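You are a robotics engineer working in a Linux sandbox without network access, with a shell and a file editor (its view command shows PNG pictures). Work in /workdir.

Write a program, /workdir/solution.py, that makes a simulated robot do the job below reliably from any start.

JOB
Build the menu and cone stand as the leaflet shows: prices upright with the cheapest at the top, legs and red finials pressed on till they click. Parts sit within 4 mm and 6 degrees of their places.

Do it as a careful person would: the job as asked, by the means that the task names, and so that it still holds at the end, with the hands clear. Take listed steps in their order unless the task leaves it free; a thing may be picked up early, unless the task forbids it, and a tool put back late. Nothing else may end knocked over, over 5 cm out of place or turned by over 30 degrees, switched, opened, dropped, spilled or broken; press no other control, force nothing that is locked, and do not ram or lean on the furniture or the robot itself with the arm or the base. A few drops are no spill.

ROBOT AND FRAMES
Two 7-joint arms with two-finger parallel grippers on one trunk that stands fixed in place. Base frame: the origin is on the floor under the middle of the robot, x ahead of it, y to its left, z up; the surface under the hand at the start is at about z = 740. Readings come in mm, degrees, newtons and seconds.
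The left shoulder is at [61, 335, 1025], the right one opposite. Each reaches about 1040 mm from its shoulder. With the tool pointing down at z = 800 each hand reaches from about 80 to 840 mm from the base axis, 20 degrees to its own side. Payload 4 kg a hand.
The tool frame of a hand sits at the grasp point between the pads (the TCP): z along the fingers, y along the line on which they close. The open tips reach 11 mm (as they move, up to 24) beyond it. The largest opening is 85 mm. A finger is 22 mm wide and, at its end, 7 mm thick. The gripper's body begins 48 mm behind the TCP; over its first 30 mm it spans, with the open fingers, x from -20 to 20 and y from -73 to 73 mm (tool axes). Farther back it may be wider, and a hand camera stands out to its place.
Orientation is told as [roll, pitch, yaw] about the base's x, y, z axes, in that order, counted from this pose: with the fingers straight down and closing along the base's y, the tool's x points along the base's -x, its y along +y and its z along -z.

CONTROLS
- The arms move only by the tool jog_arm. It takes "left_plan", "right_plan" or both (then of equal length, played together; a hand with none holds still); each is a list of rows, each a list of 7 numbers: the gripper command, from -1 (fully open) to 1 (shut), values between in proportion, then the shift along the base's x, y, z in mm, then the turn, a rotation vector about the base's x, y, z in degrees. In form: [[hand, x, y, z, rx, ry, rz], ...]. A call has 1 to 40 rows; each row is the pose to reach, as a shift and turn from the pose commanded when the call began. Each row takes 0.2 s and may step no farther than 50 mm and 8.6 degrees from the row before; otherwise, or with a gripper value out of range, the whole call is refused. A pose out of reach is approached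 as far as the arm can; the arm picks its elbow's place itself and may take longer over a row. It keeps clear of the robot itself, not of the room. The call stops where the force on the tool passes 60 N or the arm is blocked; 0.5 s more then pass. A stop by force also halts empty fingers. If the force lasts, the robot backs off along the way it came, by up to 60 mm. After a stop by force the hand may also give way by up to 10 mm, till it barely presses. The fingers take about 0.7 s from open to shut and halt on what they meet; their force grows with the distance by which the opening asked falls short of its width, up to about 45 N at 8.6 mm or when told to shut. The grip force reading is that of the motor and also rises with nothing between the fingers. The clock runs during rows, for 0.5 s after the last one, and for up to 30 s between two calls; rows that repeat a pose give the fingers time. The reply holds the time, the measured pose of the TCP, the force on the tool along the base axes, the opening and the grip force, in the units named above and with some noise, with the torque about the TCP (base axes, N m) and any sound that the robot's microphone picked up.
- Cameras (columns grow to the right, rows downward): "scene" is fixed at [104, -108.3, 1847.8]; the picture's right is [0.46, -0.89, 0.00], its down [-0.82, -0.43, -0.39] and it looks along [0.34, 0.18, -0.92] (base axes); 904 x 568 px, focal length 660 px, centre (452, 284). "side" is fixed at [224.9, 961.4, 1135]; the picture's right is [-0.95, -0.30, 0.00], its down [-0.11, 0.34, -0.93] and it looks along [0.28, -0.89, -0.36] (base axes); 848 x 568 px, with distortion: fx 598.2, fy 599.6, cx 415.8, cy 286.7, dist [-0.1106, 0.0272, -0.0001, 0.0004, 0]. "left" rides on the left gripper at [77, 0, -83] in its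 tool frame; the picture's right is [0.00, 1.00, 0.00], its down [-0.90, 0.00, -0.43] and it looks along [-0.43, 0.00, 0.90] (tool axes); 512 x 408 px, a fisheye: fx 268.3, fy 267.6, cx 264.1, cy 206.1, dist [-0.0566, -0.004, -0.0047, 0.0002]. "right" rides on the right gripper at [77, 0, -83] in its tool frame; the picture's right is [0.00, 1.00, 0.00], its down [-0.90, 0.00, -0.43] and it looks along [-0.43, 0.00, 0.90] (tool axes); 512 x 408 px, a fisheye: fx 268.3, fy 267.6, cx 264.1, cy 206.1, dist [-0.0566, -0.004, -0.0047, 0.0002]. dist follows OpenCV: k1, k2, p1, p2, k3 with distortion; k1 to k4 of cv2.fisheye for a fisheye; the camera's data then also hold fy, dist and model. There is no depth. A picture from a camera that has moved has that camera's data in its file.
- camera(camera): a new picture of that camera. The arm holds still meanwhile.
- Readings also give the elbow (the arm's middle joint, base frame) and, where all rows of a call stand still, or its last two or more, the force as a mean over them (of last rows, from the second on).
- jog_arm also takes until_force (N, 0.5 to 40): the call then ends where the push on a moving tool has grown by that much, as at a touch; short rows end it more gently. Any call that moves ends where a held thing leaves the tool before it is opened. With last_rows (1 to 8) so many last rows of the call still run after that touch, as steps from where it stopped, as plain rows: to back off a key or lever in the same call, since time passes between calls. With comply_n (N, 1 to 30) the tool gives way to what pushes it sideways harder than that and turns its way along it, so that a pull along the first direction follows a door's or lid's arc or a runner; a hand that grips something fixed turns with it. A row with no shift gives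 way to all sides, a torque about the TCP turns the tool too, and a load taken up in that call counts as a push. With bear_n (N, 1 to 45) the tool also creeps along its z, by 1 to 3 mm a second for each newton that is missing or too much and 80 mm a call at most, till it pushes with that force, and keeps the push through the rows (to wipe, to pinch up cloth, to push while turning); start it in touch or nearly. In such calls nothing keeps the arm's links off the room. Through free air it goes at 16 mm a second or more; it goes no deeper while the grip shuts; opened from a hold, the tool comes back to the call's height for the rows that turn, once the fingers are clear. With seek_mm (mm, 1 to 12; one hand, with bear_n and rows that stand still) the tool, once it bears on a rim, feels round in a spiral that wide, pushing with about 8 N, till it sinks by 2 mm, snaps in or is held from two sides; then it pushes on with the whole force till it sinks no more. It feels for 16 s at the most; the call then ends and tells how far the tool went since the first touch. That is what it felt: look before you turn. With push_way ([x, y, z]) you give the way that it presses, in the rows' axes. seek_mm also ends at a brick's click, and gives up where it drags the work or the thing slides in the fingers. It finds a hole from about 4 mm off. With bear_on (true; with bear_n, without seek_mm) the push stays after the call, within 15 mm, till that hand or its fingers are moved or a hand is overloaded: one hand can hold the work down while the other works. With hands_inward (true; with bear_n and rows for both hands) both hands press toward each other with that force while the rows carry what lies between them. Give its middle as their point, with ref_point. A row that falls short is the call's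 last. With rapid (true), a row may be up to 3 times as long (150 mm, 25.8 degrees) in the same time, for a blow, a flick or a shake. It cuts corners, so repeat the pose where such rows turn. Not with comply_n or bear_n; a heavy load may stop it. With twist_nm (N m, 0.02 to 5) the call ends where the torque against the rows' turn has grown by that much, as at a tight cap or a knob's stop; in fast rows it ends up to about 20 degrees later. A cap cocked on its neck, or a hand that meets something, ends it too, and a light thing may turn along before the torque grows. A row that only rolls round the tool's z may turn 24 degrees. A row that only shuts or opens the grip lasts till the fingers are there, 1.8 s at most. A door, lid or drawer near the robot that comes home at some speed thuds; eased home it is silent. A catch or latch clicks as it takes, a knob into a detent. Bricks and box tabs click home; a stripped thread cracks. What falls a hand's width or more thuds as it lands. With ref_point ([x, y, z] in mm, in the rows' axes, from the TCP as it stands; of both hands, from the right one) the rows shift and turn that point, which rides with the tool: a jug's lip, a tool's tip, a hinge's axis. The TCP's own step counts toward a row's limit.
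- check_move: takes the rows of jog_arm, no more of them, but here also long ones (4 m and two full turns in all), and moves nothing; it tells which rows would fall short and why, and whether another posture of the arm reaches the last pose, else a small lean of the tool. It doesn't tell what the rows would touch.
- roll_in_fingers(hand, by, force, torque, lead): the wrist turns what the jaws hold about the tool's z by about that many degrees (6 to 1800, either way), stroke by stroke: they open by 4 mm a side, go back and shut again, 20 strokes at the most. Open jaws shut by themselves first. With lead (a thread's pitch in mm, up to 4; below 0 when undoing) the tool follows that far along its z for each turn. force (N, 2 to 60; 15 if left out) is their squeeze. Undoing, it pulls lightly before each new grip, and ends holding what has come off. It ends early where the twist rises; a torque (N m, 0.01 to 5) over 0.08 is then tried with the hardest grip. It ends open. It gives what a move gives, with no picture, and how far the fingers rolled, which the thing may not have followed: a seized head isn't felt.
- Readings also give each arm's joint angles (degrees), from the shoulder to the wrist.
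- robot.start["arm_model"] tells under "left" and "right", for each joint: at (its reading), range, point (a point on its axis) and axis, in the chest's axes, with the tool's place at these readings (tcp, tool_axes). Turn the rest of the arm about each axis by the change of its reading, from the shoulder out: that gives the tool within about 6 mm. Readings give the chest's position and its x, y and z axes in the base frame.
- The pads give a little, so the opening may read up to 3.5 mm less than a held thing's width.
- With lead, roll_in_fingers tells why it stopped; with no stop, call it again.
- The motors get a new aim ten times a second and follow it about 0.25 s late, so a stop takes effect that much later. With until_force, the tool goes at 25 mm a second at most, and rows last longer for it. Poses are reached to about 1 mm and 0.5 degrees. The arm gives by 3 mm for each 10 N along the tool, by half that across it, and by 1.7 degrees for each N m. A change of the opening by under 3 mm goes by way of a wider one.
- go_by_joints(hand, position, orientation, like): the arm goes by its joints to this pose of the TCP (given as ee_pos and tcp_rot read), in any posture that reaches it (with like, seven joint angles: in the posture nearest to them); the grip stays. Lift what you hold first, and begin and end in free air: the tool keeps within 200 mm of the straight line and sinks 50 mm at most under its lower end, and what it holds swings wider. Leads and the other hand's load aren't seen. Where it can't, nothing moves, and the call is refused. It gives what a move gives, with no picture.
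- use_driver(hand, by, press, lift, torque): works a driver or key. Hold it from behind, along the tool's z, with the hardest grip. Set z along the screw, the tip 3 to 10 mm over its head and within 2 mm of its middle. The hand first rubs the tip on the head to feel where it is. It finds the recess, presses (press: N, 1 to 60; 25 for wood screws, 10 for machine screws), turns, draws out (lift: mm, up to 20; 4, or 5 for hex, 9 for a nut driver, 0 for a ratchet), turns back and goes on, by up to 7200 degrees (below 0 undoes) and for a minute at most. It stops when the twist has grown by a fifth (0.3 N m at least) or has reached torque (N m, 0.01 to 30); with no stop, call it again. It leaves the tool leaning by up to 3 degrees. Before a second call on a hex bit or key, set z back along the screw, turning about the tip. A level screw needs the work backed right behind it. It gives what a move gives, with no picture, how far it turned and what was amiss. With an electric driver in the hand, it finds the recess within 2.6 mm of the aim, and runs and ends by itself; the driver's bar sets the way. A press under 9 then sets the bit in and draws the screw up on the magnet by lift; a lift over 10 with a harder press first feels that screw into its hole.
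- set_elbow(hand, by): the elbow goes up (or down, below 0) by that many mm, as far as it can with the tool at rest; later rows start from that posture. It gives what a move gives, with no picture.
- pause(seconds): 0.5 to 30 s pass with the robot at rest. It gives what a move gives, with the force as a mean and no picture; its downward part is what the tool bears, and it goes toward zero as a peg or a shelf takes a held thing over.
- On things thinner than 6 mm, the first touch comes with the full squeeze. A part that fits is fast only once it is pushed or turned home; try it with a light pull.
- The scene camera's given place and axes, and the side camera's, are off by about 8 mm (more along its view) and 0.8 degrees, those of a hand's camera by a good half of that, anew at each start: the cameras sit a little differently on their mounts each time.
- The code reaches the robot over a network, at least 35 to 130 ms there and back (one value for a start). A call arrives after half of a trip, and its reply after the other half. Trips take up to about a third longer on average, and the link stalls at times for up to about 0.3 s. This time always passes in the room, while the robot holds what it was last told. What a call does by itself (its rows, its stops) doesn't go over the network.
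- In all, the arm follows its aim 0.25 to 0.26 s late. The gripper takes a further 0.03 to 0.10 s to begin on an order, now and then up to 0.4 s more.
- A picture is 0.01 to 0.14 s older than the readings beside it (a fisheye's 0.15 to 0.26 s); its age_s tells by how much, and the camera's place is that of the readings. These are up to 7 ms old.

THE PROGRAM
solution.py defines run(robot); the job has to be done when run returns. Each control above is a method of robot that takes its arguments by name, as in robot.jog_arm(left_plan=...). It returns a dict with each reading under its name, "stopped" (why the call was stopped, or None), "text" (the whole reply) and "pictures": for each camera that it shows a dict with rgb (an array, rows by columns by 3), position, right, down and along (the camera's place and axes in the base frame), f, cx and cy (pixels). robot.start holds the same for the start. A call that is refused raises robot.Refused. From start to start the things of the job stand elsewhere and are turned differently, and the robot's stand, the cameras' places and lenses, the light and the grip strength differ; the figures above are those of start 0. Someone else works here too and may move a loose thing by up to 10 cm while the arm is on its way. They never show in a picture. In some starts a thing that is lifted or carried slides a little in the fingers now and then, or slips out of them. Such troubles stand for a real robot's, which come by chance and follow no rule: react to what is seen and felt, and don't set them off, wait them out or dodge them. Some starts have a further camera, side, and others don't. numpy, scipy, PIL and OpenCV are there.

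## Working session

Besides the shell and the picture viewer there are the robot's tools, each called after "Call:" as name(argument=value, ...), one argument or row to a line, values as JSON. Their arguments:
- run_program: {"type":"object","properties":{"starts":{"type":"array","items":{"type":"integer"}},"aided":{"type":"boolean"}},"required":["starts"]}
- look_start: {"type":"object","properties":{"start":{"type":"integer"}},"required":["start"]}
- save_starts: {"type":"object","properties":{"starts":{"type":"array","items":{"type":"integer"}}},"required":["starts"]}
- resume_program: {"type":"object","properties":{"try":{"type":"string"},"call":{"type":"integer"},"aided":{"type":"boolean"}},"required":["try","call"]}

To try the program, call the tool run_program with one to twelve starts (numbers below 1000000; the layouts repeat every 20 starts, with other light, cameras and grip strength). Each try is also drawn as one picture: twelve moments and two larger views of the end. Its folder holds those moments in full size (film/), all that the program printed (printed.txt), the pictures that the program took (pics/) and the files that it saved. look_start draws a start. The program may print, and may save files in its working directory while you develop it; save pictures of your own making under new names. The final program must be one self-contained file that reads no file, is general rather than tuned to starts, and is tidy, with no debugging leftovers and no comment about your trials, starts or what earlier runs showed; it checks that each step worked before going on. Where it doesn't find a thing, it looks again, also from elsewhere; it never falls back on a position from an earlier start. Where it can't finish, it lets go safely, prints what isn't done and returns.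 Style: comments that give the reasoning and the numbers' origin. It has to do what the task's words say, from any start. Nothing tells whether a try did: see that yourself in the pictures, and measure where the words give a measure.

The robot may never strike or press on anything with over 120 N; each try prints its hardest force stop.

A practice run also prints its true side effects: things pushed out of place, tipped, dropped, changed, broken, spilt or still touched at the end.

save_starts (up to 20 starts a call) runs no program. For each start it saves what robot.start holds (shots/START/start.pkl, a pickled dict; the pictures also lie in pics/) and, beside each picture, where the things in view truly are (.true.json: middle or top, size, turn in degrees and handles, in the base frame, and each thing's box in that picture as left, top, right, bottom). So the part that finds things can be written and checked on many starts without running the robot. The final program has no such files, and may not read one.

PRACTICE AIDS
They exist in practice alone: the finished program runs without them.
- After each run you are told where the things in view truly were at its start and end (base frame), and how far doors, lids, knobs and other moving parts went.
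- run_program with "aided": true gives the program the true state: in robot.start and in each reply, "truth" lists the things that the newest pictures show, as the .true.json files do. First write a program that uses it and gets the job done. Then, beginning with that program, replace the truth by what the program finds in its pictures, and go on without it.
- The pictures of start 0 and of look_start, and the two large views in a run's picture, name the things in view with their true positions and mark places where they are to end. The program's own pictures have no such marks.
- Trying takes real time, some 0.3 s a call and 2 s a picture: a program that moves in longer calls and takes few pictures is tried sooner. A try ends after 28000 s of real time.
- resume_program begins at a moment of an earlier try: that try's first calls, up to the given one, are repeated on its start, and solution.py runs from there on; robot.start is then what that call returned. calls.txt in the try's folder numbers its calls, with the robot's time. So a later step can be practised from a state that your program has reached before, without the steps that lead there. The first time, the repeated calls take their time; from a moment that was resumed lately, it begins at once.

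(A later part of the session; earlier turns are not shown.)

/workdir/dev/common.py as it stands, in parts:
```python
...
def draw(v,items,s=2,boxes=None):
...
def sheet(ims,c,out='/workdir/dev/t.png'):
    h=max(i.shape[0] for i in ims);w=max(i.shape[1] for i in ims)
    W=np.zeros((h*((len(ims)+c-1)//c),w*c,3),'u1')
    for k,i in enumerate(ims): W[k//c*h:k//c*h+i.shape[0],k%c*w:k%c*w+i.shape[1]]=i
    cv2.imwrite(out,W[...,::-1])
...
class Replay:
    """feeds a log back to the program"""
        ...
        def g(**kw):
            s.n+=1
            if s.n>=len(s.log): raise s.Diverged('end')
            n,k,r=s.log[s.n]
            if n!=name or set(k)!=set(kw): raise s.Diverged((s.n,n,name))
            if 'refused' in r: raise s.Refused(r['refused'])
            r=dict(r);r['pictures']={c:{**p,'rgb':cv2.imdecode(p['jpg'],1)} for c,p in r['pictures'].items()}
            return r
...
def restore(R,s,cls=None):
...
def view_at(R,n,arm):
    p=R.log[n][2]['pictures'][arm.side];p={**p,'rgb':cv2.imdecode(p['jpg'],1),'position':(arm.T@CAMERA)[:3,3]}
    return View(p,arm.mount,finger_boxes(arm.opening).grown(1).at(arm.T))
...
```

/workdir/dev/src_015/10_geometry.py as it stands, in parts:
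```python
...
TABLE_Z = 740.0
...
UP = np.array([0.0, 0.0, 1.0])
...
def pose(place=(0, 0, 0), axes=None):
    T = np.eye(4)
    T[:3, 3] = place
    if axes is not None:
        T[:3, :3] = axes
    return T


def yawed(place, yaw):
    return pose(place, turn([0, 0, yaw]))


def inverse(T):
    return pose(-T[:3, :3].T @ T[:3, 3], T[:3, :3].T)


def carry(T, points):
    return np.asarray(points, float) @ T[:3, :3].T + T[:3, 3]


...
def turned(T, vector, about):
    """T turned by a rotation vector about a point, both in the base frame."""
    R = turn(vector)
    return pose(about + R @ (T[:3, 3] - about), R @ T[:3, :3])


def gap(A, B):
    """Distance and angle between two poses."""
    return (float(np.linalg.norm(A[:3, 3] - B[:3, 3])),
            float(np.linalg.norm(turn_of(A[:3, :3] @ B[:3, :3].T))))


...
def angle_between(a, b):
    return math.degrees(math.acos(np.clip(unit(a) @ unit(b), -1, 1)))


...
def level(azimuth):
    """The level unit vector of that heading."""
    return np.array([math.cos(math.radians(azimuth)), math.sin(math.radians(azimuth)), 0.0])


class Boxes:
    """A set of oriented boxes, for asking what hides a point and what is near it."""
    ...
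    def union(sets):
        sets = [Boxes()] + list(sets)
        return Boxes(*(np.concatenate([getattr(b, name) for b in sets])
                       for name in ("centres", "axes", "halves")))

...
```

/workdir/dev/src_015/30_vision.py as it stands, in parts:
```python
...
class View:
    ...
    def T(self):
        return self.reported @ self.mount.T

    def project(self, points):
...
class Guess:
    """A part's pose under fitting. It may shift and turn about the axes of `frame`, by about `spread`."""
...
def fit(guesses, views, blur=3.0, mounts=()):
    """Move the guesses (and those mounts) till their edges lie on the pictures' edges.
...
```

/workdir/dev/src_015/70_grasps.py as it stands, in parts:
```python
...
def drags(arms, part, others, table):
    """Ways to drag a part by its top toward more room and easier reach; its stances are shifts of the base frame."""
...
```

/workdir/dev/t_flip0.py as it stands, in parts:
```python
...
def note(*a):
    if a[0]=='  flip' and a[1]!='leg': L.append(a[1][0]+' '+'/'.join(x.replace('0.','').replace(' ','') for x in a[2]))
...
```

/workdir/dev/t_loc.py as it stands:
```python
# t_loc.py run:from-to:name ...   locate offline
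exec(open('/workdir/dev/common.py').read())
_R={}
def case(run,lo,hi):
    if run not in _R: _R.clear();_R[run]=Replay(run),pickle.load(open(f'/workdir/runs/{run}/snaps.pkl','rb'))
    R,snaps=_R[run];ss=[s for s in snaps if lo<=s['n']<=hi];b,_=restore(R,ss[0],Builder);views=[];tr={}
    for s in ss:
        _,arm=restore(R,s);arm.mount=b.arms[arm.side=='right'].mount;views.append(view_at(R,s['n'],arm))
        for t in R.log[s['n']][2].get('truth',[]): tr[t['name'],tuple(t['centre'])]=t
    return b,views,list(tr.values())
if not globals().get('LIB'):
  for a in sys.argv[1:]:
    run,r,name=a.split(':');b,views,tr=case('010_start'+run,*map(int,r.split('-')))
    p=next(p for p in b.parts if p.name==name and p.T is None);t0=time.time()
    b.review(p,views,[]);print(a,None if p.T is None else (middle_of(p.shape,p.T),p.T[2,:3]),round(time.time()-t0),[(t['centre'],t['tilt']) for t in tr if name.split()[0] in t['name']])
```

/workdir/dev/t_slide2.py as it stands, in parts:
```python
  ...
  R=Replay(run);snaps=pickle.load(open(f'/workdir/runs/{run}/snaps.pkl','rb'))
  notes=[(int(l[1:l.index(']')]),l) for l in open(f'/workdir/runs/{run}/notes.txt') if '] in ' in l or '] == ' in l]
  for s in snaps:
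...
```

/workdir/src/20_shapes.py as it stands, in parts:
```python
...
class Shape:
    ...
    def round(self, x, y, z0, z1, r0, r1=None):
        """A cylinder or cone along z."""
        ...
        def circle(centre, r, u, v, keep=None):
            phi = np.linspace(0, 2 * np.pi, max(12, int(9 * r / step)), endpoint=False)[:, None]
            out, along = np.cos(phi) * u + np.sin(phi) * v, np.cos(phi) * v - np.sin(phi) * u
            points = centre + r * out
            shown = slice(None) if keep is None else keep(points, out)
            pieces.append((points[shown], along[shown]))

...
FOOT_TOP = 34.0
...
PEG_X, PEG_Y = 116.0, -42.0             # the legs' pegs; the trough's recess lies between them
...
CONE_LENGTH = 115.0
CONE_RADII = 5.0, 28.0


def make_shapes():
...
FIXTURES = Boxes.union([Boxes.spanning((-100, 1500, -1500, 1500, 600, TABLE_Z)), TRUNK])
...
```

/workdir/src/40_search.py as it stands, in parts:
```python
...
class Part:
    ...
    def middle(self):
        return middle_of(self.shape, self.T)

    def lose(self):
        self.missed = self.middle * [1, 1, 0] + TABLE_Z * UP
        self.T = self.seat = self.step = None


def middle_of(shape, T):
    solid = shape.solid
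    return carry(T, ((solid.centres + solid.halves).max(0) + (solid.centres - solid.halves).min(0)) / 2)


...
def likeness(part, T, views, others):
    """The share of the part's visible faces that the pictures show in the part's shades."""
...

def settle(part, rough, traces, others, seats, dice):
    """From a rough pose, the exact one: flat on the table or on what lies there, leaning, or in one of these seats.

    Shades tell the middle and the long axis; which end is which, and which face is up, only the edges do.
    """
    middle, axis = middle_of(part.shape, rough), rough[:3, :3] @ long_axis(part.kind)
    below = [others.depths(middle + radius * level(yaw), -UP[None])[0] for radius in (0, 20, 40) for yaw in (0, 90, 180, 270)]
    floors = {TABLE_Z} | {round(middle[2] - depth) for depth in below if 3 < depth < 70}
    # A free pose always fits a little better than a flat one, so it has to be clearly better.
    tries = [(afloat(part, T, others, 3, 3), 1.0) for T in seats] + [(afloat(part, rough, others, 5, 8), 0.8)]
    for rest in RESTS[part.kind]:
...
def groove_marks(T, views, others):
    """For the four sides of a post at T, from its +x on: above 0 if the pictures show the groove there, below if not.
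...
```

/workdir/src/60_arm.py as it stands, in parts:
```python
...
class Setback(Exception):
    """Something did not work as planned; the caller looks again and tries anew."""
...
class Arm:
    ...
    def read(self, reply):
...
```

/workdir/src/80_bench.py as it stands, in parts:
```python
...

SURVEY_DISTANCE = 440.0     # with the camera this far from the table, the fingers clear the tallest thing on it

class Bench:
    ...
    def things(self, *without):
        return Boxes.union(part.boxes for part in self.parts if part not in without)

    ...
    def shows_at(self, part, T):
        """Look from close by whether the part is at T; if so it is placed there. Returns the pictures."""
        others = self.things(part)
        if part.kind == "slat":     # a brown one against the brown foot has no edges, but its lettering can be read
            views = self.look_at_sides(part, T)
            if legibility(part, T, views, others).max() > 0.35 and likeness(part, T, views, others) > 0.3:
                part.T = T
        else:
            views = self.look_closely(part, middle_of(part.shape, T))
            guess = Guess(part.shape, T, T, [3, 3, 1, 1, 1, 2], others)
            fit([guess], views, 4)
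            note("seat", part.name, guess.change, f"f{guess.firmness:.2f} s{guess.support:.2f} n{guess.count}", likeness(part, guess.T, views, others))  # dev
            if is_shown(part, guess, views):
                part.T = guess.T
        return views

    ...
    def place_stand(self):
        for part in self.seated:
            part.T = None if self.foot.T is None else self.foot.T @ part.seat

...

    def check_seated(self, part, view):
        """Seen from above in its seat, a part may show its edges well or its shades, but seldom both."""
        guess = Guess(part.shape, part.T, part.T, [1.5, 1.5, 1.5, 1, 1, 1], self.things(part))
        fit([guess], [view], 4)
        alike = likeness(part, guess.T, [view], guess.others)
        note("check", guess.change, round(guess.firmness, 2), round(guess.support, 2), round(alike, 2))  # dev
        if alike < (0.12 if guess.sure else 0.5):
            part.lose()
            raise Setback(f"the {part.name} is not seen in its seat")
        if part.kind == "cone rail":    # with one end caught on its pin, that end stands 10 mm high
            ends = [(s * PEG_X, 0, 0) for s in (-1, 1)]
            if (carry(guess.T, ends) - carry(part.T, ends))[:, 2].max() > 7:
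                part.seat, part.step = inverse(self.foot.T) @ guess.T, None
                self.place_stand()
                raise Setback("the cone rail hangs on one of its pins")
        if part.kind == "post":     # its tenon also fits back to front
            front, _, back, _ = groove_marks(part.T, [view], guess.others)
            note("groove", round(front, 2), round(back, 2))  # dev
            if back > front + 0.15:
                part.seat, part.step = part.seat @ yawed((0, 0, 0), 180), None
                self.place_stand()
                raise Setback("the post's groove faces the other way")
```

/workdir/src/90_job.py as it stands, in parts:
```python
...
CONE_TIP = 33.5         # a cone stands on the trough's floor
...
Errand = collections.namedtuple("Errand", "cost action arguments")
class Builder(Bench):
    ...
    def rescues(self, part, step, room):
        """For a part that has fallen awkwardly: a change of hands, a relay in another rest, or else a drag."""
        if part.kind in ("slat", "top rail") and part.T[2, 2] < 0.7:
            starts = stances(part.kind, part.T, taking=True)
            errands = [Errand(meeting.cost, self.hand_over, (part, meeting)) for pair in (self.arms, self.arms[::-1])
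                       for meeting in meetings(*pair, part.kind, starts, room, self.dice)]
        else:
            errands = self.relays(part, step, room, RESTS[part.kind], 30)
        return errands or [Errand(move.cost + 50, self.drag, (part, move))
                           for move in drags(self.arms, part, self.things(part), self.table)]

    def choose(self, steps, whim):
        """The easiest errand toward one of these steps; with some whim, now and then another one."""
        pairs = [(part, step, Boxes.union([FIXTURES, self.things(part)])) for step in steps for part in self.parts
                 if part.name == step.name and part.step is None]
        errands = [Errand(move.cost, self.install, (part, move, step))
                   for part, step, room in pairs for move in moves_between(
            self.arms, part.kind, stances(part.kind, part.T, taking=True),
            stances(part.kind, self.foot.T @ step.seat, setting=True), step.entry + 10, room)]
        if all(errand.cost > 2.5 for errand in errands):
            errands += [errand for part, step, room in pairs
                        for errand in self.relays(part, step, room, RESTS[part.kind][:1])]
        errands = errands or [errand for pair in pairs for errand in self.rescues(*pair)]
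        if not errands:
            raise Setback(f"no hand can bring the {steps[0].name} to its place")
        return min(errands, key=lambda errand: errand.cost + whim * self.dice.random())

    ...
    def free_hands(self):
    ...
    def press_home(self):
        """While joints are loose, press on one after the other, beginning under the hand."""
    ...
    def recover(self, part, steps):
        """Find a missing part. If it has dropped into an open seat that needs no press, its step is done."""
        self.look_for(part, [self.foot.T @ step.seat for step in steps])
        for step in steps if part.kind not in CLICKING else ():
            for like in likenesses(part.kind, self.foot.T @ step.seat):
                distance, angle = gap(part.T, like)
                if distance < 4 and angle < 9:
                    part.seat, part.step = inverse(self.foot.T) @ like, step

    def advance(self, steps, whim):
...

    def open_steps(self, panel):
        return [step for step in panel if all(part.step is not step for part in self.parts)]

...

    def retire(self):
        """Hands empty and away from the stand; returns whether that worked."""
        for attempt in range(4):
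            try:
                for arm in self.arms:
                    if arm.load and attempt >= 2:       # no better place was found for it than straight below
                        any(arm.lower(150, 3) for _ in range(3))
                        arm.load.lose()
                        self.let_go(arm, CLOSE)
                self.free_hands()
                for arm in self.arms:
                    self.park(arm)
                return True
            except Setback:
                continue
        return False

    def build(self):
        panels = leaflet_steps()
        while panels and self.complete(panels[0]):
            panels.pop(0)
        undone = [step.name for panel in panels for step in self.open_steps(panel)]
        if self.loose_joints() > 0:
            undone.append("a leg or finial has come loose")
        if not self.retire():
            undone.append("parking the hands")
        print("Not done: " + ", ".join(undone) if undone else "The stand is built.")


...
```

```bash
cd /workdir; for s in 80 83 84 86 89 92; do echo "-- $s"; grep "DROP\|\] seat\|SETBACK\|look for" runs/016_start$s/notes.txt | grep -v forced | sed 's/  */ /g' | cut -c1-110; done
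```

```text
-- 80
[176] DROP finial
[195] seat finial [ 2.6 2.7 0.3 -0.1 0.1 -0. ] f0.08 s0.09 n120 0.011981234211476002
[229] look for finial 260 [429.2 65.6 756.2] (array([431.9, 68.7, 752.5]), array([-1. , -0. , 0.2]))
[297] look for finial 260 [431.8 82.8 755.5] (array([433.2, 84.7, 754.3]), array([-1. , 0. , -0.2]))
[338] look for finial 260 [433.5 97.1 753.7] (array([434.3, 100.6, 752.5]), array([-1. , 0. , 0.2]))
[379] look for finial 260 [432.7 100.5 755.4] (array([434.7, 103.8, 752.5]), array([-1. , -0. , 0.2]))
[424] look for finial 260 [436.1 116.3 760.3] (array([435.3, 120.9, 752.5]), array([-1. , 0. , 0.2]))
[470] look for finial 260 [432.6 136.8 760.3] (array([432.5, 138.2, 754.2]), array([-1., 0., -0.]))
[510] look for finial 260 [429.5 145.6 755.1] (array([432.9, 145.1, 753.9]), array([-0.8, -0. , -0.6]))
[551] look for finial 260 [429.9 164.2 757.2] (array([431.1, 166.4, 754.3]), array([-0.4, -0. , -0.9]))
[591] look for finial 260 [429.6 179.7 756.3] (array([429.2, 182.4, 752.5]), array([-1. , -0. , 0.2]))
[644] DROP leg
[663] seat leg [-0.4 0.2 1.1 0.1 -0.1 -0. ] f0.56 s0.72 n280 0.6353803059685413
[778] DROP cone rail
[800] seat cone rail [-0.7 0.8 7.7 -1.5 -3.2 0.7] f0.38 s0.70 n1658 0.7235433637056355
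[855] DROP cone
[874] seat cone [ 0.9 0.7 0.5 0.4 0.1 -0. ] f0.51 s0.59 n292 0.6086053576360122
[900] DROP cone
[918] seat cone [-0.9 -2.1 1.1 -4. 0.8 -0. ] f0.60 s0.69 n283 0.5896728502721843
[932] SETBACK the cone has slipped out of the fingers
[966] look for cone 260 [349.5 -15.8 757. ] (array([355. , -20.4, 756. ]), array([-1. , 0. , 0.2]))
-- 83
[89] DROP post
[110] seat post [ 1.6 0.5 0.9 0.3 0.3 -1.4] f0.19 s0.57 n659 0.7612933228487601
[143] look for post 260 [566.7 97.6 870.2] (array([569.1, 94.5, 863.8]), array([-0., 0., 1.]))
[347] DROP trough
[365] seat trough [-0.6 -0.1 0.9 0.4 0.1 -0.5] f0.55 s0.90 n464 0.6033960349389295
[387] DROP cone rail
[406] seat cone rail [-1.4 -0.7 7.2 2. 3. 0.7] f0.41 s0.74 n1630 0.7289504036908881
[460] DROP cone
[481] seat cone [-2.9 -0.1 -1.6 -2.1 -2.4 -0. ] f0.18 s0.46 n282 0.6232535225145335
[515] look for cone 260 [299.6 269.3 815.9] (array([470.4, -6.8, 832.3]), array([ 0.1, -0.1, 1. ]))
[538] DROP cone
[559] seat cone [-6.6 2. 0.5 0.1 7. 0.1] f0.37 s0.58 n288 0.5923323013415892
-- 84
[153] DROP top rail
[171] seat top rail [-0.8 2.9 -2.9 2.6 -0.3 0.2] f0.15 s0.30 n988 0.6263727664014608
[203] look for top rail 260 [597.8 -71.5 997.1] None
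[219] look for top rail 260 [557.6 -72.3 849. ] (array([570.4, -97.8, 895.5]), array([0.9, 0. , 0.5]))
[275] DROP finial
[293] seat finial [-0.3 1.7 2.2 -0. -0. 0. ] f0.15 s0.41 n117 0.9118499573742541
[326] look for finial 260 [ 610.9 -159.6 988.6] (array([ 608.3, -158.3, 988.1]), array([ 0.1, 0.1, -1. ]))
[366] SETBACK the finial is not where it was
[401] look for finial 260 [ 370.3 -465.4 755.5] (array([ 371.6, -466.4, 753.5]), array([-0.7, -0. , -0.7]))
[542] DROP cone rail
[562] seat cone rail [-0. 1.8 6.6 -1. -2.8 0.8] f0.62 s0.83 n1426 0.6783587113319443
[622] DROP cone
[640] seat cone [-0.7 3.9 -1.5 -2. -1.3 0. ] f0.22 s0.41 n267 0.6345923632610939
[674] look for cone 260 [338.4 169.5 854.1] None
[692] look for cone 260 [497.7 -69.1 841.3] None
[760] look for cone 750 [526.4 361.4 747.6] None
[778] look for cone 750 [770.7 211.6 920.8] (array([804.2, 244. , 866.9]), array([-0.8, 0.1, -0.6]))
[804] DROP cone
[822] seat cone [-5.6 5.3 -2.4 -0.5 0.1 -0. ] f0.26 s0.32 n268 0.6207046406953283
[856] look for cone 260 [328.3 203.5 818.9] None
[874] look for cone 260 [525.8 -62.1 864.5] None
[925] SETBACK the cone is nowhere to be seen
[959] look for cone 260 [506.8 -58.7 861.2] None
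[1025] look for cone 750 [527. 364.5 736.5] None
[1044] look for cone 750 [500.8 -46.8 822.2] None
[1044] SETBACK the cone is nowhere to be seen
-- 86
[233] DROP leg
[253] seat leg [ 0.1 0.1 1.1 0.1 0. -0. ] f0.64 s0.77 n280 0.6181727763569196
[336] DROP trough
[356] seat trough [-0.4 1.9 1.5 1.3 -0.1 -0.3] f0.72 s0.81 n439 0.6077922077922079
[382] DROP cone rail
[401] seat cone rail [-1. -1.9 7.6 2. -3. -0.8] f0.39 s0.69 n1428 0.7292669278119756
[457] DROP cone
[475] seat cone [ 1.5 -2.5 0. 0.2 2.6 -0. ] f0.22 s0.34 n266 0.42474095329188594
[509] look for cone 260 [299.4 273.8 809. ] None
[525] look for cone 260 [ 418.6 134.6 1010.3] None
[593] look for cone 750 [276.8 442. 774.8] None
[609] look for cone 750 [271.2 483.6 749.2] None
[609] SETBACK the cone is nowhere to be seen
[644] look for cone 260 [428.5 -15.1 880.5] None
[663] look for cone 260 [250.6 502.4 758. ] None
[733] look for cone 750 [435.7 -20.8 801. ] None
[733] SETBACK the cone is nowhere to be seen
[750] seat cone [-1.6 0.6 -0.5 0.9 4. -0. ] f0.25 s0.39 n263 0.5344362745098039
[784] look for cone 260 [288.6 272.3 818.5] None
[800] look for cone 260 [ 248.5 171.4 1004.6] None
[868] look for cone 750 [283.6 480.4 764.4] None
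[868] SETBACK the cone is nowhere to be seen
-- 89
[155] DROP top rail
[173] seat top rail [1.2 1.8 0.6 0.3 0.4 0.2] f0.56 s0.61 n1213 0.7624984187223278
[255] DROP leg
[274] seat leg [ 0.9 -0.2 1. -0.3 -0.4 -0. ] f0.46 s0.73 n271 0.662249882888309
[359] DROP trough
[377] seat trough [-0.4 -0.4 0.5 0.5 0.1 0.2] f0.83 s0.93 n462 0.6609691566090391
[386] SETBACK the cone rail is not where it was
[419] look for cone rail 260 [ 758.3 -485.6 755.5] (array([ 757.6, -487.1, 747.8]), array([-0., 0., 1.]))
[475] DROP cone
[493] seat cone [ 3.8 -0.4 0.5 -1.2 -6.2 -0. ] f0.52 s0.61 n292 0.577172659345068
[518] DROP cone
[538] seat cone [-2.1 -1. 0.2 -3.1 1. 0. ] f0.45 s0.60 n283 0.5553487883088892
-- 92
[87] DROP post
[109] seat post [ 0.7 1. 0.6 -0. -0.3 -1.5] f0.38 s0.63 n580 0.8112688536953243
[167] DROP top rail
[187] seat top rail [ 0. 0.6 -0.9 0.4 -0.1 0.2] f0.43 s0.53 n1150 0.7946615782778437
[309] SETBACK the trough is not where it was
[344] look for trough 260 [ 287.8 -298.3 763.7] (array([ 284. , -299.9, 750. ]), array([-0., -0., 1.]))
[372] DROP trough
[392] seat trough [ 1. -0.7 1.4 0.8 -0. -0.2] f0.81 s0.88 n441 0.6492825062986087
[445] DROP cone
[464] seat cone [-1.8 2.4 1.1 2.4 0. -0.1] f0.54 s0.58 n272 0.6283451842275372
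[493] DROP cone
[514] seat cone [ 1.1 -0.7 1.8 0. -1. -0. ] f0.60 s0.68 n243 0.4710417500333467
```

```bash
cd /workdir; export OMP_NUM_THREADS=1 OPENBLAS_NUM_THREADS=1; cat > dev/t_x.py <<'E'
LIB=1
exec(open('/workdir/dev/t_loc.py').read())
b,views,tr=case('016_start86',458,509)
print([(t['centre'],t['tilt']) for t in tr if 'cone' in t['name'] and t['centre'][2]>800])
seat=b.foot.T@pose((0,PEG_Y,CONE_TIP));p=next(p for p in b.parts if p.name=='cone' and p.T is None)
ims=[]
for v in views[:4]:
    im=draw(v,[(p.shape,seat,b.things(p))],2);c=v.project(carry(seat,[(0,0,80)]))[0]*2;c=(np.array(im.shape[1::-1])-c).astype(int)
    ims.append(cv2.getRectSubPix(im,(300,300),tuple(map(float,c))))
for v in views[4:8]:
    im=v.rgb.copy();cv2.circle(im,tuple(map(int,v.project(np.array([[299.4,273.8,809.]]))[0])),12,(255,0,255),2);ims.append(cv2.resize(im[::-1,::-1],(376,300))[:,38:338])
sheet(ims,4)
for s in (80,83,84,89,92):
    R=Replay(f'016_start{s}');T={}
    for n,k,r in R.log:
        for t in r.get('truth',[]):
            if t['name']=='card cone' and 825<t['centre'][2]<836: T[tuple(np.round(np.array(t['centre'][:2])/20))]=t['tilt']
    print(s,list(T.values()))
E
python3 dev/t_x.py
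```

```text
[([439.0, -35.0, 832.0], 0), ([439.0, -34.0, 832.0], 9)]
80 [0, 6, 0]
83 [6, 0, 0]
84 [17]
89 [9, 6, 1, 0]
92 [3, 0, 0]
```

View /workdir/dev/t.png

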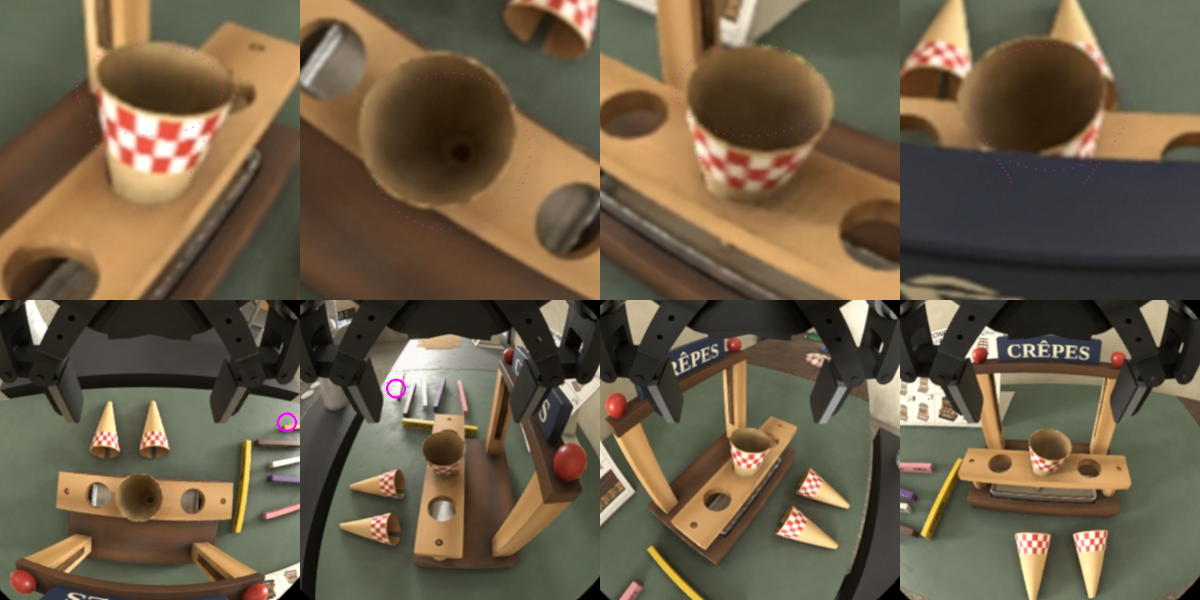

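```bash
cd /workdir; cat > dev/t_tilt.py <<'E'
import pickle,glob,sys,numpy as np,math
for f in sorted(sum((glob.glob(f'/workdir/runs/{p}_*/log.pkl') for p in sys.argv[1:]),[])):
    log=pickle.load(open(f,'rb'));H=[]
    for i,(n,k,r) in enumerate(log):
        for t in r.get('truth',[]):
            if t['name']=='card cone' and 825<t['centre'][2]<835.5:
                h=next((h for h in H if math.dist(h[0],t['centre'])<25),None)
                if h is None: H.append([t['centre'],[(i,t['tilt'])]])
                elif h[1][-1][1]!=t['tilt']: h[1].append((i,t['tilt']))
    if H: print(f.split('/')[3],[[t for _,t in h[1]] for h in H])
E
python3 dev/t_tilt.py 008 009 010 012 013 014 016
```

```text
009_start21 [[0, 1], [0, 2], [1, 2]]
009_start22 [[0, 1], [2], [0]]
009_start23 [[1, 0], [0], [1, 0]]
009_start24 [[1, 0], [0], [0]]
009_start25 [[1, 0], [0], [1, 0]]
009_start27 [[0], [0, 1], [0]]
009_start28 [[0], [0], [0]]
009_start30 [[0]]
009_start31 [[8], [0], [0]]
009_start33 [[0], [0], [3, 2, 0]]
009_start36 [[2, 1, 0], [0, 1, 0, 16], [0]]
009_start39 [[0], [0], [1, 0]]
010_start42 [[0, 1], [1], [1, 0]]
010_start44 [[0], [0], [0]]
010_start45 [[0]]
010_start50 [[0], [0], [0]]
010_start55 [[0, 1]]
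014_start64 [[1], [1, 0], [1, 0]]
014_start66 [[1], [0], [1, 0]]
016_start80 [[0], [6], [0]]
016_start83 [[11, 10, 11, 4, 6], [0], [1, 0]]
016_start84 [[12, 16, 15, 14, 17]]
016_start86 [[9]]
016_start89 [[9], [6], [1, 0]]
016_start92 [[3], [0], [1, 0]]
```

```bash
cd /workdir; export OMP_NUM_THREADS=1 OPENBLAS_NUM_THREADS=1; cat > dev/t_lean.py <<'E'
LIB=1
exec(open('/workdir/dev/t_loc.py').read())
def lean_fit(part,T,views,others):
    waist=T@pose(62*Z)
    leans=[0*UP]+[size*level(az+2*size) for size in (7,14) for az in range(0,360,60)]
    gs=[Guess(part.shape,turned(T,l,waist[:3,3]),waist,[0.7,0.7,0.7,4,4,0.1],others) for l in leans]
    fit(gs,views,4);return gs
for run in sys.argv[1:]:
    R=Replay(run);snaps=pickle.load(open(f'/workdir/runs/{run}/snaps.pkl','rb'))
    notes=[(int(l[1:l.index(']')]),l) for l in open(f'/workdir/runs/{run}/notes.txt')];kind=None;out=[]
    for n,l in notes:
        if '] == ' in l: kind=l.split('== ')[1].rsplit(' ',2)[0]
        if '] seat cone [' in l or '] check' in l and kind=='cone':
            ss=[s for s in snaps if s['n']<=n][-4 if 'seat' in l else -1:]
            b,views,tr=case(run,ss[0]['n'],n)
            if 'seat' in l:
                p=next(p for p in b.parts if p.name=='cone' and p.T is None);eye=np.mean([v.T[:3,3] for v in views],0)
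                taken=[round(q.seat[0,3]) for q in b.seated if q.kind=='cone']
                items=[(p,b.foot.T@pose((x,PEG_Y,CONE_TIP))) for x in ((0,) if not taken else (-68,68)) if x not in taken]
            else: items=[(p,p.T) for p in b.seated if p.kind=='cone']
            for p,T in items:
                t0=time.time();gs=lean_fit(p,T,views,b.things(p));m=lambda g:g.support*g.firmness**.5;g=max(gs,key=m)
                tt=[t['tilt'] for t in tr if t['name']=='card cone' and math.dist(t['centre'],middle_of(p.shape,T))<20]
                out.append(f"{'S' if 'seat' in l else 'c'}{tt} {angle_between(gs[0].T[:3,2],UP):.1f}/{angle_between(g.T[:3,2],UP):.1f} x{m(g)/(m(gs[0])+1e-6):.1f} f{g.firmness:.2f} s{g.support:.2f} n{g.count}")
    print(run[-3:],' | '.join(out),flush=True)
E
python3 dev/t_lean.py 016_start80 016_start83 016_start84 016_start86 016_start89 016_start92 014_start64 014_start66 > dev/o1.txt & python3 dev/t_lean.py $(ls runs | grep ^015_ | head -9) > dev/o2.txt; wait; cat dev/o1.txt dev/o2.txt
```

```text
t80 S[0] 0.4/0.4 x1.0 f0.51 s0.59 n292 | S[] 5.9/6.1 x1.0 f0.14 s0.20 n239 | S[6] 7.0/7.1 x1.0 f0.57 s0.69 n287 | c[6] 6.5/6.7 x1.0 f0.60 s0.73 n58 | c[0] 0.4/0.2 x1.0 f0.66 s0.80 n59 | c[0] 0.9/0.9 x1.0 f0.70 s0.78 n68
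t83 S[11] 9.9/11.9 x1.1 f0.55 s0.67 n318 | S[10] 10.0/10.2 x1.0 f0.57 s0.66 n296 | c[6] 4.9/7.5 x1.4 f0.68 s0.75 n74 | c[6] 3.8/6.3 x1.1 f0.69 s0.73 n73 | c[0] 0.9/0.8 x1.0 f0.62 s0.76 n88 | c[6] 4.8/6.1 x1.2 f0.77 s0.78 n57 | c[0] 2.4/2.5 x1.1 f0.72 s0.73 n51 | c[0] 1.4/1.5 x1.0 f0.75 s0.84 n79
t84 S[12] 12.4/12.4 x1.0 f0.62 s0.72 n298 | S[17] 4.4/16.1 x2.7 f0.33 s0.56 n294
t86 S[9] 9.3/10.8 x1.1 f0.38 s0.46 n275 | S[9] 9.4/9.5 x1.0 f0.42 s0.52 n277
t89 S[9] 10.2/10.2 x1.0 f0.58 s0.67 n297 | S[6] 7.0/7.0 x1.1 f0.58 s0.69 n286 | S[] 5.0/10.3 x1.2 f0.08 s0.14 n212 | c[9] 2.5/9.2 x2.3 f0.66 s0.73 n77 | c[6] 7.5/7.6 x1.0 f0.63 s0.72 n58 | c[0] 1.1/1.2 x1.0 f0.73 s0.81 n72
t92 S[3] 3.1/3.1 x1.0 f0.54 s0.59 n271 | S[0] 1.1/1.1 x1.0 f0.58 s0.68 n241 | S[] 9.2/9.2 x1.0 f0.07 s0.15 n216 | c[0] 1.8/1.9 x1.1 f0.48 s0.60 n57 | c[0] 0.5/0.5 x1.0 f0.70 s0.76 n77 | c[3] 2.9/3.0 x1.0 f0.67 s0.68 n73
t64 c[1] 1.3/1.3 x1.1 f0.64 s0.73 n87 | c[1] 0.5/0.5 x1.0 f0.75 s0.79 n68 | c[0] 0.7/0.6 x1.1 f0.71 s0.82 n89 | c[1] 2.9/3.0 x1.0 f0.47 s0.64 n69 | c[0] 0.7/0.7 x1.0 f0.55 s0.70 n90 | c[0] 2.2/2.3 x1.0 f0.49 s0.69 n57
t66 c[1] 1.9/2.0 x1.0 f0.64 s0.74 n80 | c[1] 2.1/2.2 x1.1 f0.70 s0.74 n61 | c[0] 1.3/1.5 x1.0 f0.62 s0.71 n74 | c[0] 0.5/0.5 x1.0 f0.69 s0.77 n90 | c[1] 1.9/1.9 x1.0 f0.67 s0.71 n70 | c[0] 2.0/2.1 x1.0 f0.61 s0.63 n56
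120 c[] 0.7/0.6 x1.0 f0.65 s0.77 n86 | c[] 0.2/0.3 x1.0 f0.82 s0.84 n83 | c[] 0.8/0.8 x1.0 f0.74 s0.76 n68 | c[] 1.5/0.9 x1.1 f0.62 s0.72 n61 | c[] 0.6/0.7 x1.0 f0.91 s0.88 n69 | c[] 1.0/1.0 x1.0 f0.70 s0.77 n74
123 c[] 0.3/0.4 x1.2 f0.77 s0.81 n79 | c[] 0.6/0.6 x1.0 f0.76 s0.85 n83 | c[] 0.9/0.9 x1.0 f0.75 s0.81 n73 | c[] 1.9/2.2 x1.1 f0.77 s0.77 n50 | c[] 0.8/0.8 x1.0 f0.80 s0.79 n59 | c[] 1.3/10.2 x2.2 f0.86 s0.86 n79
124 c[] 0.8/0.8 x1.0 f0.70 s0.75 n87 | c[] 1.1/1.2 x1.1 f0.69 s0.73 n72 | c[] 1.4/1.3 x1.0 f0.80 s0.82 n86 | c[] 0.5/0.5 x1.0 f0.69 s0.75 n71 | c[] 0.5/0.4 x1.0 f0.75 s0.79 n63 | c[] 1.1/1.2 x1.0 f0.62 s0.76 n58
126 c[] 0.7/0.7 x1.0 f0.80 s0.84 n87
128 c[] 1.1/1.1 x1.0 f0.49 s0.61 n76 | c[] 1.1/1.1 x1.0 f0.60 s0.67 n72 | c[] 0.7/0.7 x1.0 f0.64 s0.75 n89 | c[] 1.4/1.5 x1.0 f0.87 s0.86 n59 | c[] 1.3/1.1 x1.1 f0.73 s0.75 n69 | c[] 0.0/0.0 x0.0 f0.00 s0.00 n0
129 c[] 1.0/0.9 x1.0 f0.67 s0.75 n85 | c[] 0.9/0.9 x1.0 f0.64 s0.74 n67 | c[] 0.8/0.9 x1.0 f0.73 s0.80 n88 | c[] 1.4/0.3 x1.4 f0.60 s0.67 n70 | c[] 0.7/0.8 x1.0 f0.55 s0.71 n84 | c[] 1.2/1.5 x1.0 f0.68 s0.76 n59
132 c[] 4.1/4.3 x1.0 f0.60 s0.69 n82 | c[] 0.7/0.7 x1.0 f0.70 s0.80 n85 | c[] 4.9/4.9 x1.0 f0.41 s0.62 n73 | c[] 1.3/1.3 x1.0 f0.87 s0.87 n83 | c[] 2.2/2.1 x1.1 f0.59 s0.72 n58 | c[] 6.5/7.8 x1.1 f0.75 s0.80 n62
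134 c[] 1.5/1.5 x1.1 f0.18 s0.50 n82 | c[] 1.2/1.3 x1.0 f0.74 s0.77 n70 | c[] 1.4/1.5 x1.1 f0.86 s0.84 n62 | c[] 1.9/1.8 x1.0 f0.73 s0.79 n75 | c[] 3.1/1.1 x1.3 f0.65 s0.73 n59 | c[] 0.4/0.6 x1.0 f0.83 s0.87 n66
135 c[] 0.7/0.7 x1.1 f0.59 s0.70 n84 | c[] 2.2/2.1 x1.0 f0.70 s0.72 n66 | c[] 1.2/1.2 x1.0 f0.76 s0.79 n86 | c[] 1.3/1.2 x1.0 f0.60 s0.68 n67 | c[] 1.7/1.8 x1.0 f0.51 s0.64 n58 | c[] 1.7/1.8 x1.0 f0.72 s0.76 n88
```

```bash
cd /workdir; export OMP_NUM_THREADS=1 OPENBLAS_NUM_THREADS=1; for s in 123 132; do tail -9 runs/015_start$s/notes.txt | cut -c1-120; done; cat > dev/t_x.py <<'E'
LIB=1
exec(open('/workdir/dev/t_loc.py').read())
ims=[]
for run in ('015_start123','015_start132'):
    R=Replay(run);snaps=pickle.load(open(f'/workdir/runs/{run}/snaps.pkl','rb'))
    for s in snaps[-3:]:
        b,arm=restore(R,s,Builder);v=view_at(R,s['n'],arm)
        p=arm.load or max((p for p in b.seated if p.kind=='cone'),key=lambda p:-math.dist(p.middle,arm.T[:3,3]))
        im=draw(v,[(p.shape,p.T,b.things(p))],3);c=v.project(carry(p.T,[(0,0,70)]))[0]*3;c=(np.array(im.shape[1::-1])-c).astype(int)
        ims.append(cv2.resize(cv2.getRectSubPix(im,(700,700),tuple(map(float,c))),(400,400),interpolation=cv2.INTER_AREA));print(s['n'],arm.opening)
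sheet(ims,3)
E
python3 dev/t_x.py
```

```text
[660] in True al 0.3 h 1.9 1.9 4 0 stand ['0.85', '0.42'] [ 0. -0. -0.]
[664] check [-1.4 -0.2  0.8  0.1  0.4 -0. ] 0.69 0.79 0.65
[664] == cone install 1.0
[695] in True al 0.3 h 1.8 1.8 4 0 stand ['0.62', '0.69'] [ 0.4 -0.   0.1]
[699] check [ 0.1  1.3  0.2 -0.1  0.4  0. ] 0.76 0.84 0.6
[699] == cone relay 4.5
[725] == cone install 0.0
[754] in True al 0.8 h 1.2 1.2 4 0 stand ['0.63', '0.76'] [-0.6  0.2 -0.1]
[758] check [ 1.4 -0.3  0.6 -0.3  0.7  0. ] 0.4 0.64 0.37
[554] == cone install 0.9
[578] in True al 0.1 h 3.1 3.1 4 0 stand ['0.52', '0.11'] [ 0.2 -0.3 -0.1]
[582] check [ 1.  -1.3  0.5  1.   0.1 -0. ] 0.48 0.56 0.61
[582] == cone install 0.6
[607] in True al 0.3 h 2.1 2.1 4 0 stand ['0.77', '0.19'] [-0.  -0.3 -0. ]
[611] check [-0.4 -1.8  0.4  0.1  0.3 -0. ] 0.64 0.81 0.59
[611] == cone install 0.6
[638] in True al 0.5 h 1.5 1.5 4 0 stand ['0.85', '0.40'] [0.4 0.4 0.4]
[642] check [ 0.6  0.4  0.3 -0.6  0.5  0. ] 0.86 0.87 0.44
744 52.6
747 52.6
758 67.1
631 52.9
634 52.9
642 66.6
```

View /workdir/dev/t.png

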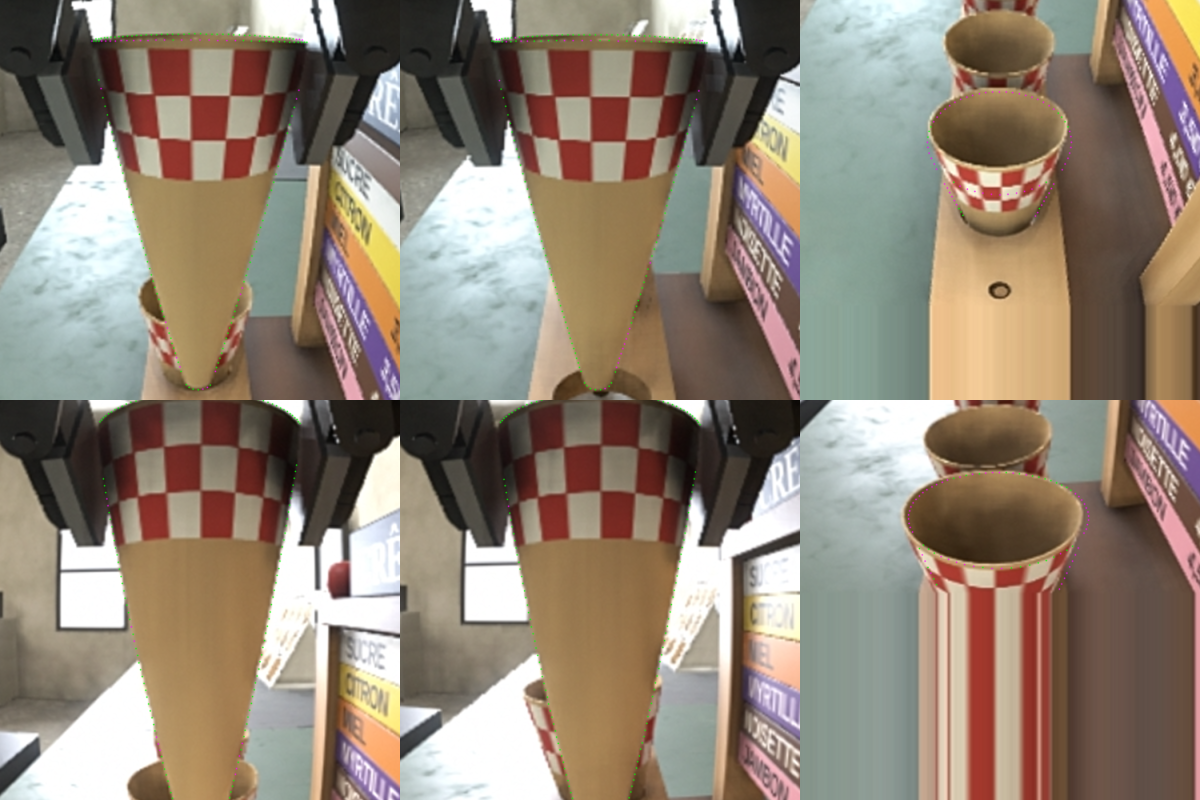

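```bash
cd /workdir; export OMP_NUM_THREADS=1 OPENBLAS_NUM_THREADS=1; python3 - <<'E'
import sys;sys.path.insert(0,'dev');from ed import *
sub('20_shapes.py','''CONE_RADII = 5.0, 28.0
''','''CONE_RADII = 5.0, 28.0
CONE_WAIST = 62.0                       # where the cone rail holds a cone, from its tip
''')
sub('40_search.py','''def settle(part, rough, traces, others, seats, dice):
    """From a rough pose, the exact one: flat on the table or on what lies there, leaning, or in one of these seats.
''','''def in_seat(part, T, views, others):
    """The part as fitted in its seat at T. A cone can lean in its hole by up to 17 degrees, about its waist."""
    if part.kind == "cone":
        waist = T @ pose(CONE_WAIST * Z)
        leans = [0 * UP] + [size * level(azimuth + 2 * size) for size in (7, 14) for azimuth in range(0, 360, 60)]
        guesses = [Guess(part.shape, turned(T, lean, waist[:3, 3]), waist, [0.7, 0.7, 0.7, 4, 4, 0.1], others)
                   for lean in leans]
    else:
        guesses = [Guess(part.shape, T, T, [1.5, 1.5, 1.5, 1, 1, 1.5], others)]
    fit(guesses, views, 4)
    return max(guesses, key=lambda guess: guess.support * math.sqrt(guess.firmness))


def settle(part, rough, traces, others, seats, dice):
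    """From a rough pose, the exact one: flat on the table or on what lies there, leaning, or in one of these seats.
''')
sub('80_bench.py','''            guess = Guess(part.shape, T, T, [3, 3, 1, 1, 1, 2], others)
            fit([guess], views, 4)
''','''            guess = in_seat(part, T, views, others)
''')
cut('80_bench.py','    def check_seated(self, part, view):',None,'''    def unseat(self, part, T, reason):
        """The part stands amiss in its seat, at T, and has to be put in anew."""
        part.seat, part.step = inverse(self.foot.T) @ T, None
        self.place_stand()
        raise Setback(f"the {part.name} {reason}")

    def check_seated(self, part, view):
        """Seen from above in its seat, a part may show its edges well or its shades, but seldom both."""
        guess = in_seat(part, part.T, [view], self.things(part))
        alike = likeness(part, guess.T, [view], guess.others)
        note("check", guess.change, round(guess.firmness, 2), round(guess.support, 2), round(alike, 2))  # dev
        if alike < (0.12 if guess.sure else 0.5):
            part.lose()
            raise Setback(f"the {part.name} is not seen in its seat")
        if part.kind == "post":     # its tenon also fits back to front
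            front, _, back, _ = groove_marks(part.T, [view], guess.others)
            note("groove", round(front, 2), round(back, 2))  # dev
            if back > front + 0.15:
                self.unseat(part, part.T @ yawed((0, 0, 0), 180), "has its groove on the wrong side")
        if part.kind == "cone rail":    # caught on a pin, an end stands 10 mm high
            ends = [(s * PEG_X, 0, 0) for s in (-1, 1)]
            if (carry(guess.T, ends) - carry(part.T, ends))[:, 2].max() > 7:
                self.unseat(part, guess.T, "hangs on one of its pins")
        if part.kind == "cone":     # the fingers may have nudged its neighbours as well
            for cone in [other for other in self.seated if other.kind == "cone"]:
                guess = in_seat(cone, cone.T, [view], self.things(cone))
                note("lean", round(angle_between(guess.T[:3, 2], UP), 1), round(guess.firmness, 2), guess.count)  # dev
                if guess.sure and angle_between(guess.T[:3, 2], UP) > MOST_LEAN:
                    self.unseat(cone, guess.T, "leans in its hole")
''')
sub('80_bench.py','''SURVEY_DISTANCE =''','''MOST_LEAN = 4.5             # 6 degrees are allowed, and a picture tells a lean to about 1.5
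SURVEY_DISTANCE =''')
sub('90_job.py','''                distance, angle = gap(part.T, like)
                if distance < 4 and angle < 9:
''','''                if (math.dist(part.middle, middle_of(part.shape, like)) < 3 and gap(part.T, like)[1] < 9
                        and angle_between(part.T[:3, 2], UP) < MOST_LEAN):
''')
sub('90_job.py','''        pairs = [(part, step, Boxes.union([FIXTURES, self.things(part)])) for step in steps for part in self.parts
                 if part.name == step.name and part.step is None]
''','''        parts = [part for part in self.parts if part.name == steps[0].name and part.step is None]
        # One that has come to lie on the stand goes first, as it may be in the way of its like.
        parts = [part for part in parts if part.middle[2] > TABLE_Z + FOOT_TOP + 2] or parts
        pairs = [(part, step, Boxes.union([FIXTURES, self.things(part)])) for step in steps for part in parts]
''')
sub('90_job.py','''        return errands or [Errand(move.cost + 50, self.drag, (part, move))
                           for move in drags(self.arms, part, self.things(part), self.table)]
''','''        if errands or part.seat is not None:
            return errands
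        return [Errand(move.cost + 50, self.drag, (part, move))
                for move in drags(self.arms, part, self.things(part), self.table)]
''')
cut('90_job.py','    def open_steps(self, panel):','    def retire','''    def open_steps(self, panels):
        """The steps still to be done, panel by panel. One that was done may have come undone again."""
        panels = [[step for step in panel if all(part.step is not step for part in self.parts)] for panel in panels]
        return [steps for steps in panels if steps]

    def complete(self, panels):
        """Work through the panels in their order; give up after many setbacks with nothing gained."""
        setbacks = collections.Counter()
        while True:
            left = self.open_steps(panels)
            stage = sum(map(len, left))
            if setbacks[stage] > 7:
                return
            try:
                self.free_hands()
                self.press_home()
                if not left:
                    return
                self.advance(left[0], 0.7 * int(setbacks[stage]))
                setbacks[stage] += 0.25
            except Setback as trouble:
                setbacks[stage] += trouble.weight
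                note("SETBACK", trouble)  # dev

''')
sub('90_job.py','''        while panels and self.complete(panels[0]):
            panels.pop(0)
        undone = [step.name for panel in panels for step in self.open_steps(panel)]
''','''        self.complete(panels)
        undone = [step.name for steps in self.open_steps(panels) for step in steps]
''')
E
cat > dev/t_x.py <<'E'
LIB=1
exec(open('/workdir/dev/t_loc.py').read())
b,views,tr=case('016_start84',778,779) if 0 else case('016_start84',760,778)
print(carry(inverse(b.leaflet.T),[(804.2,244,866.9),(770.7,211.6,920.8)]))
E
python3 dev/t_x.py; grep -B8 "^.778. look" runs/016_start84/notes.txt | cut -c1-130 | grep -v "m-\?0$"; dev/n.sh 016_start80 176 620 "  try\|hole\|disturbed" | cut -c1-70 | grep "==\|SETB"; dev/n.sh 016_start84 300 440 "  try" | cut -c1-100
```

```text
[[ 38.99  28.51 163.65]
 [-18.92  -1.4  192.45]]
[778] look for cone 750 [770.7 211.6 920.8] (array([804.2, 244. , 866.9]), array([-0.8,  0.1, -0.6]))
[178] SETBACK slipped (forced)
[229] == finial install 0.1
[256] == finial drag 50.0
[297] == finial drag 49.9
[338] == finial drag 49.3
[379] == finial drag 49.3
[424] == finial drag 48.3
[470] == finial drag 45.3
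[510] == finial drag 43.6
[551] == finial drag 39.8
[591] == finial install 1.8
[618] == leg install 0.0
[326] look for finial 260 [ 610.9 -159.6 988.6] (([ 608.3, -158.3, 988.1]), ([ 0.1, 0.1, -1. ]))
[326] hole 31 -51
[326] == finial install 0.0
[354] in True al 0.5 h 1.6 -2.0 1 0 stand ['0.54', '0.44'] [ 0.1 0.1 -0. ]
[356] == finial install 0.2
[366] unsure [ 2.4 -12. 0. -0. -0. -0. ] 0.011261489171124085 0.030285358428955078
[366] SETBACK the finial is not where it was
[401] look for finial 260 [ 370.3 -465.4 755.5] (([ 371.6, -466.4, 753.5]), ([-0.7, -0. , -0.7]))
[401] hole 21 128
[401] == finial install 0.1
[427] in True al 0.6 h 0.5 0.5 2 0 stand ['0.71', '0.92'] [ 0.2 -0.2 -0. ]
[429] == leg install 0.1
```

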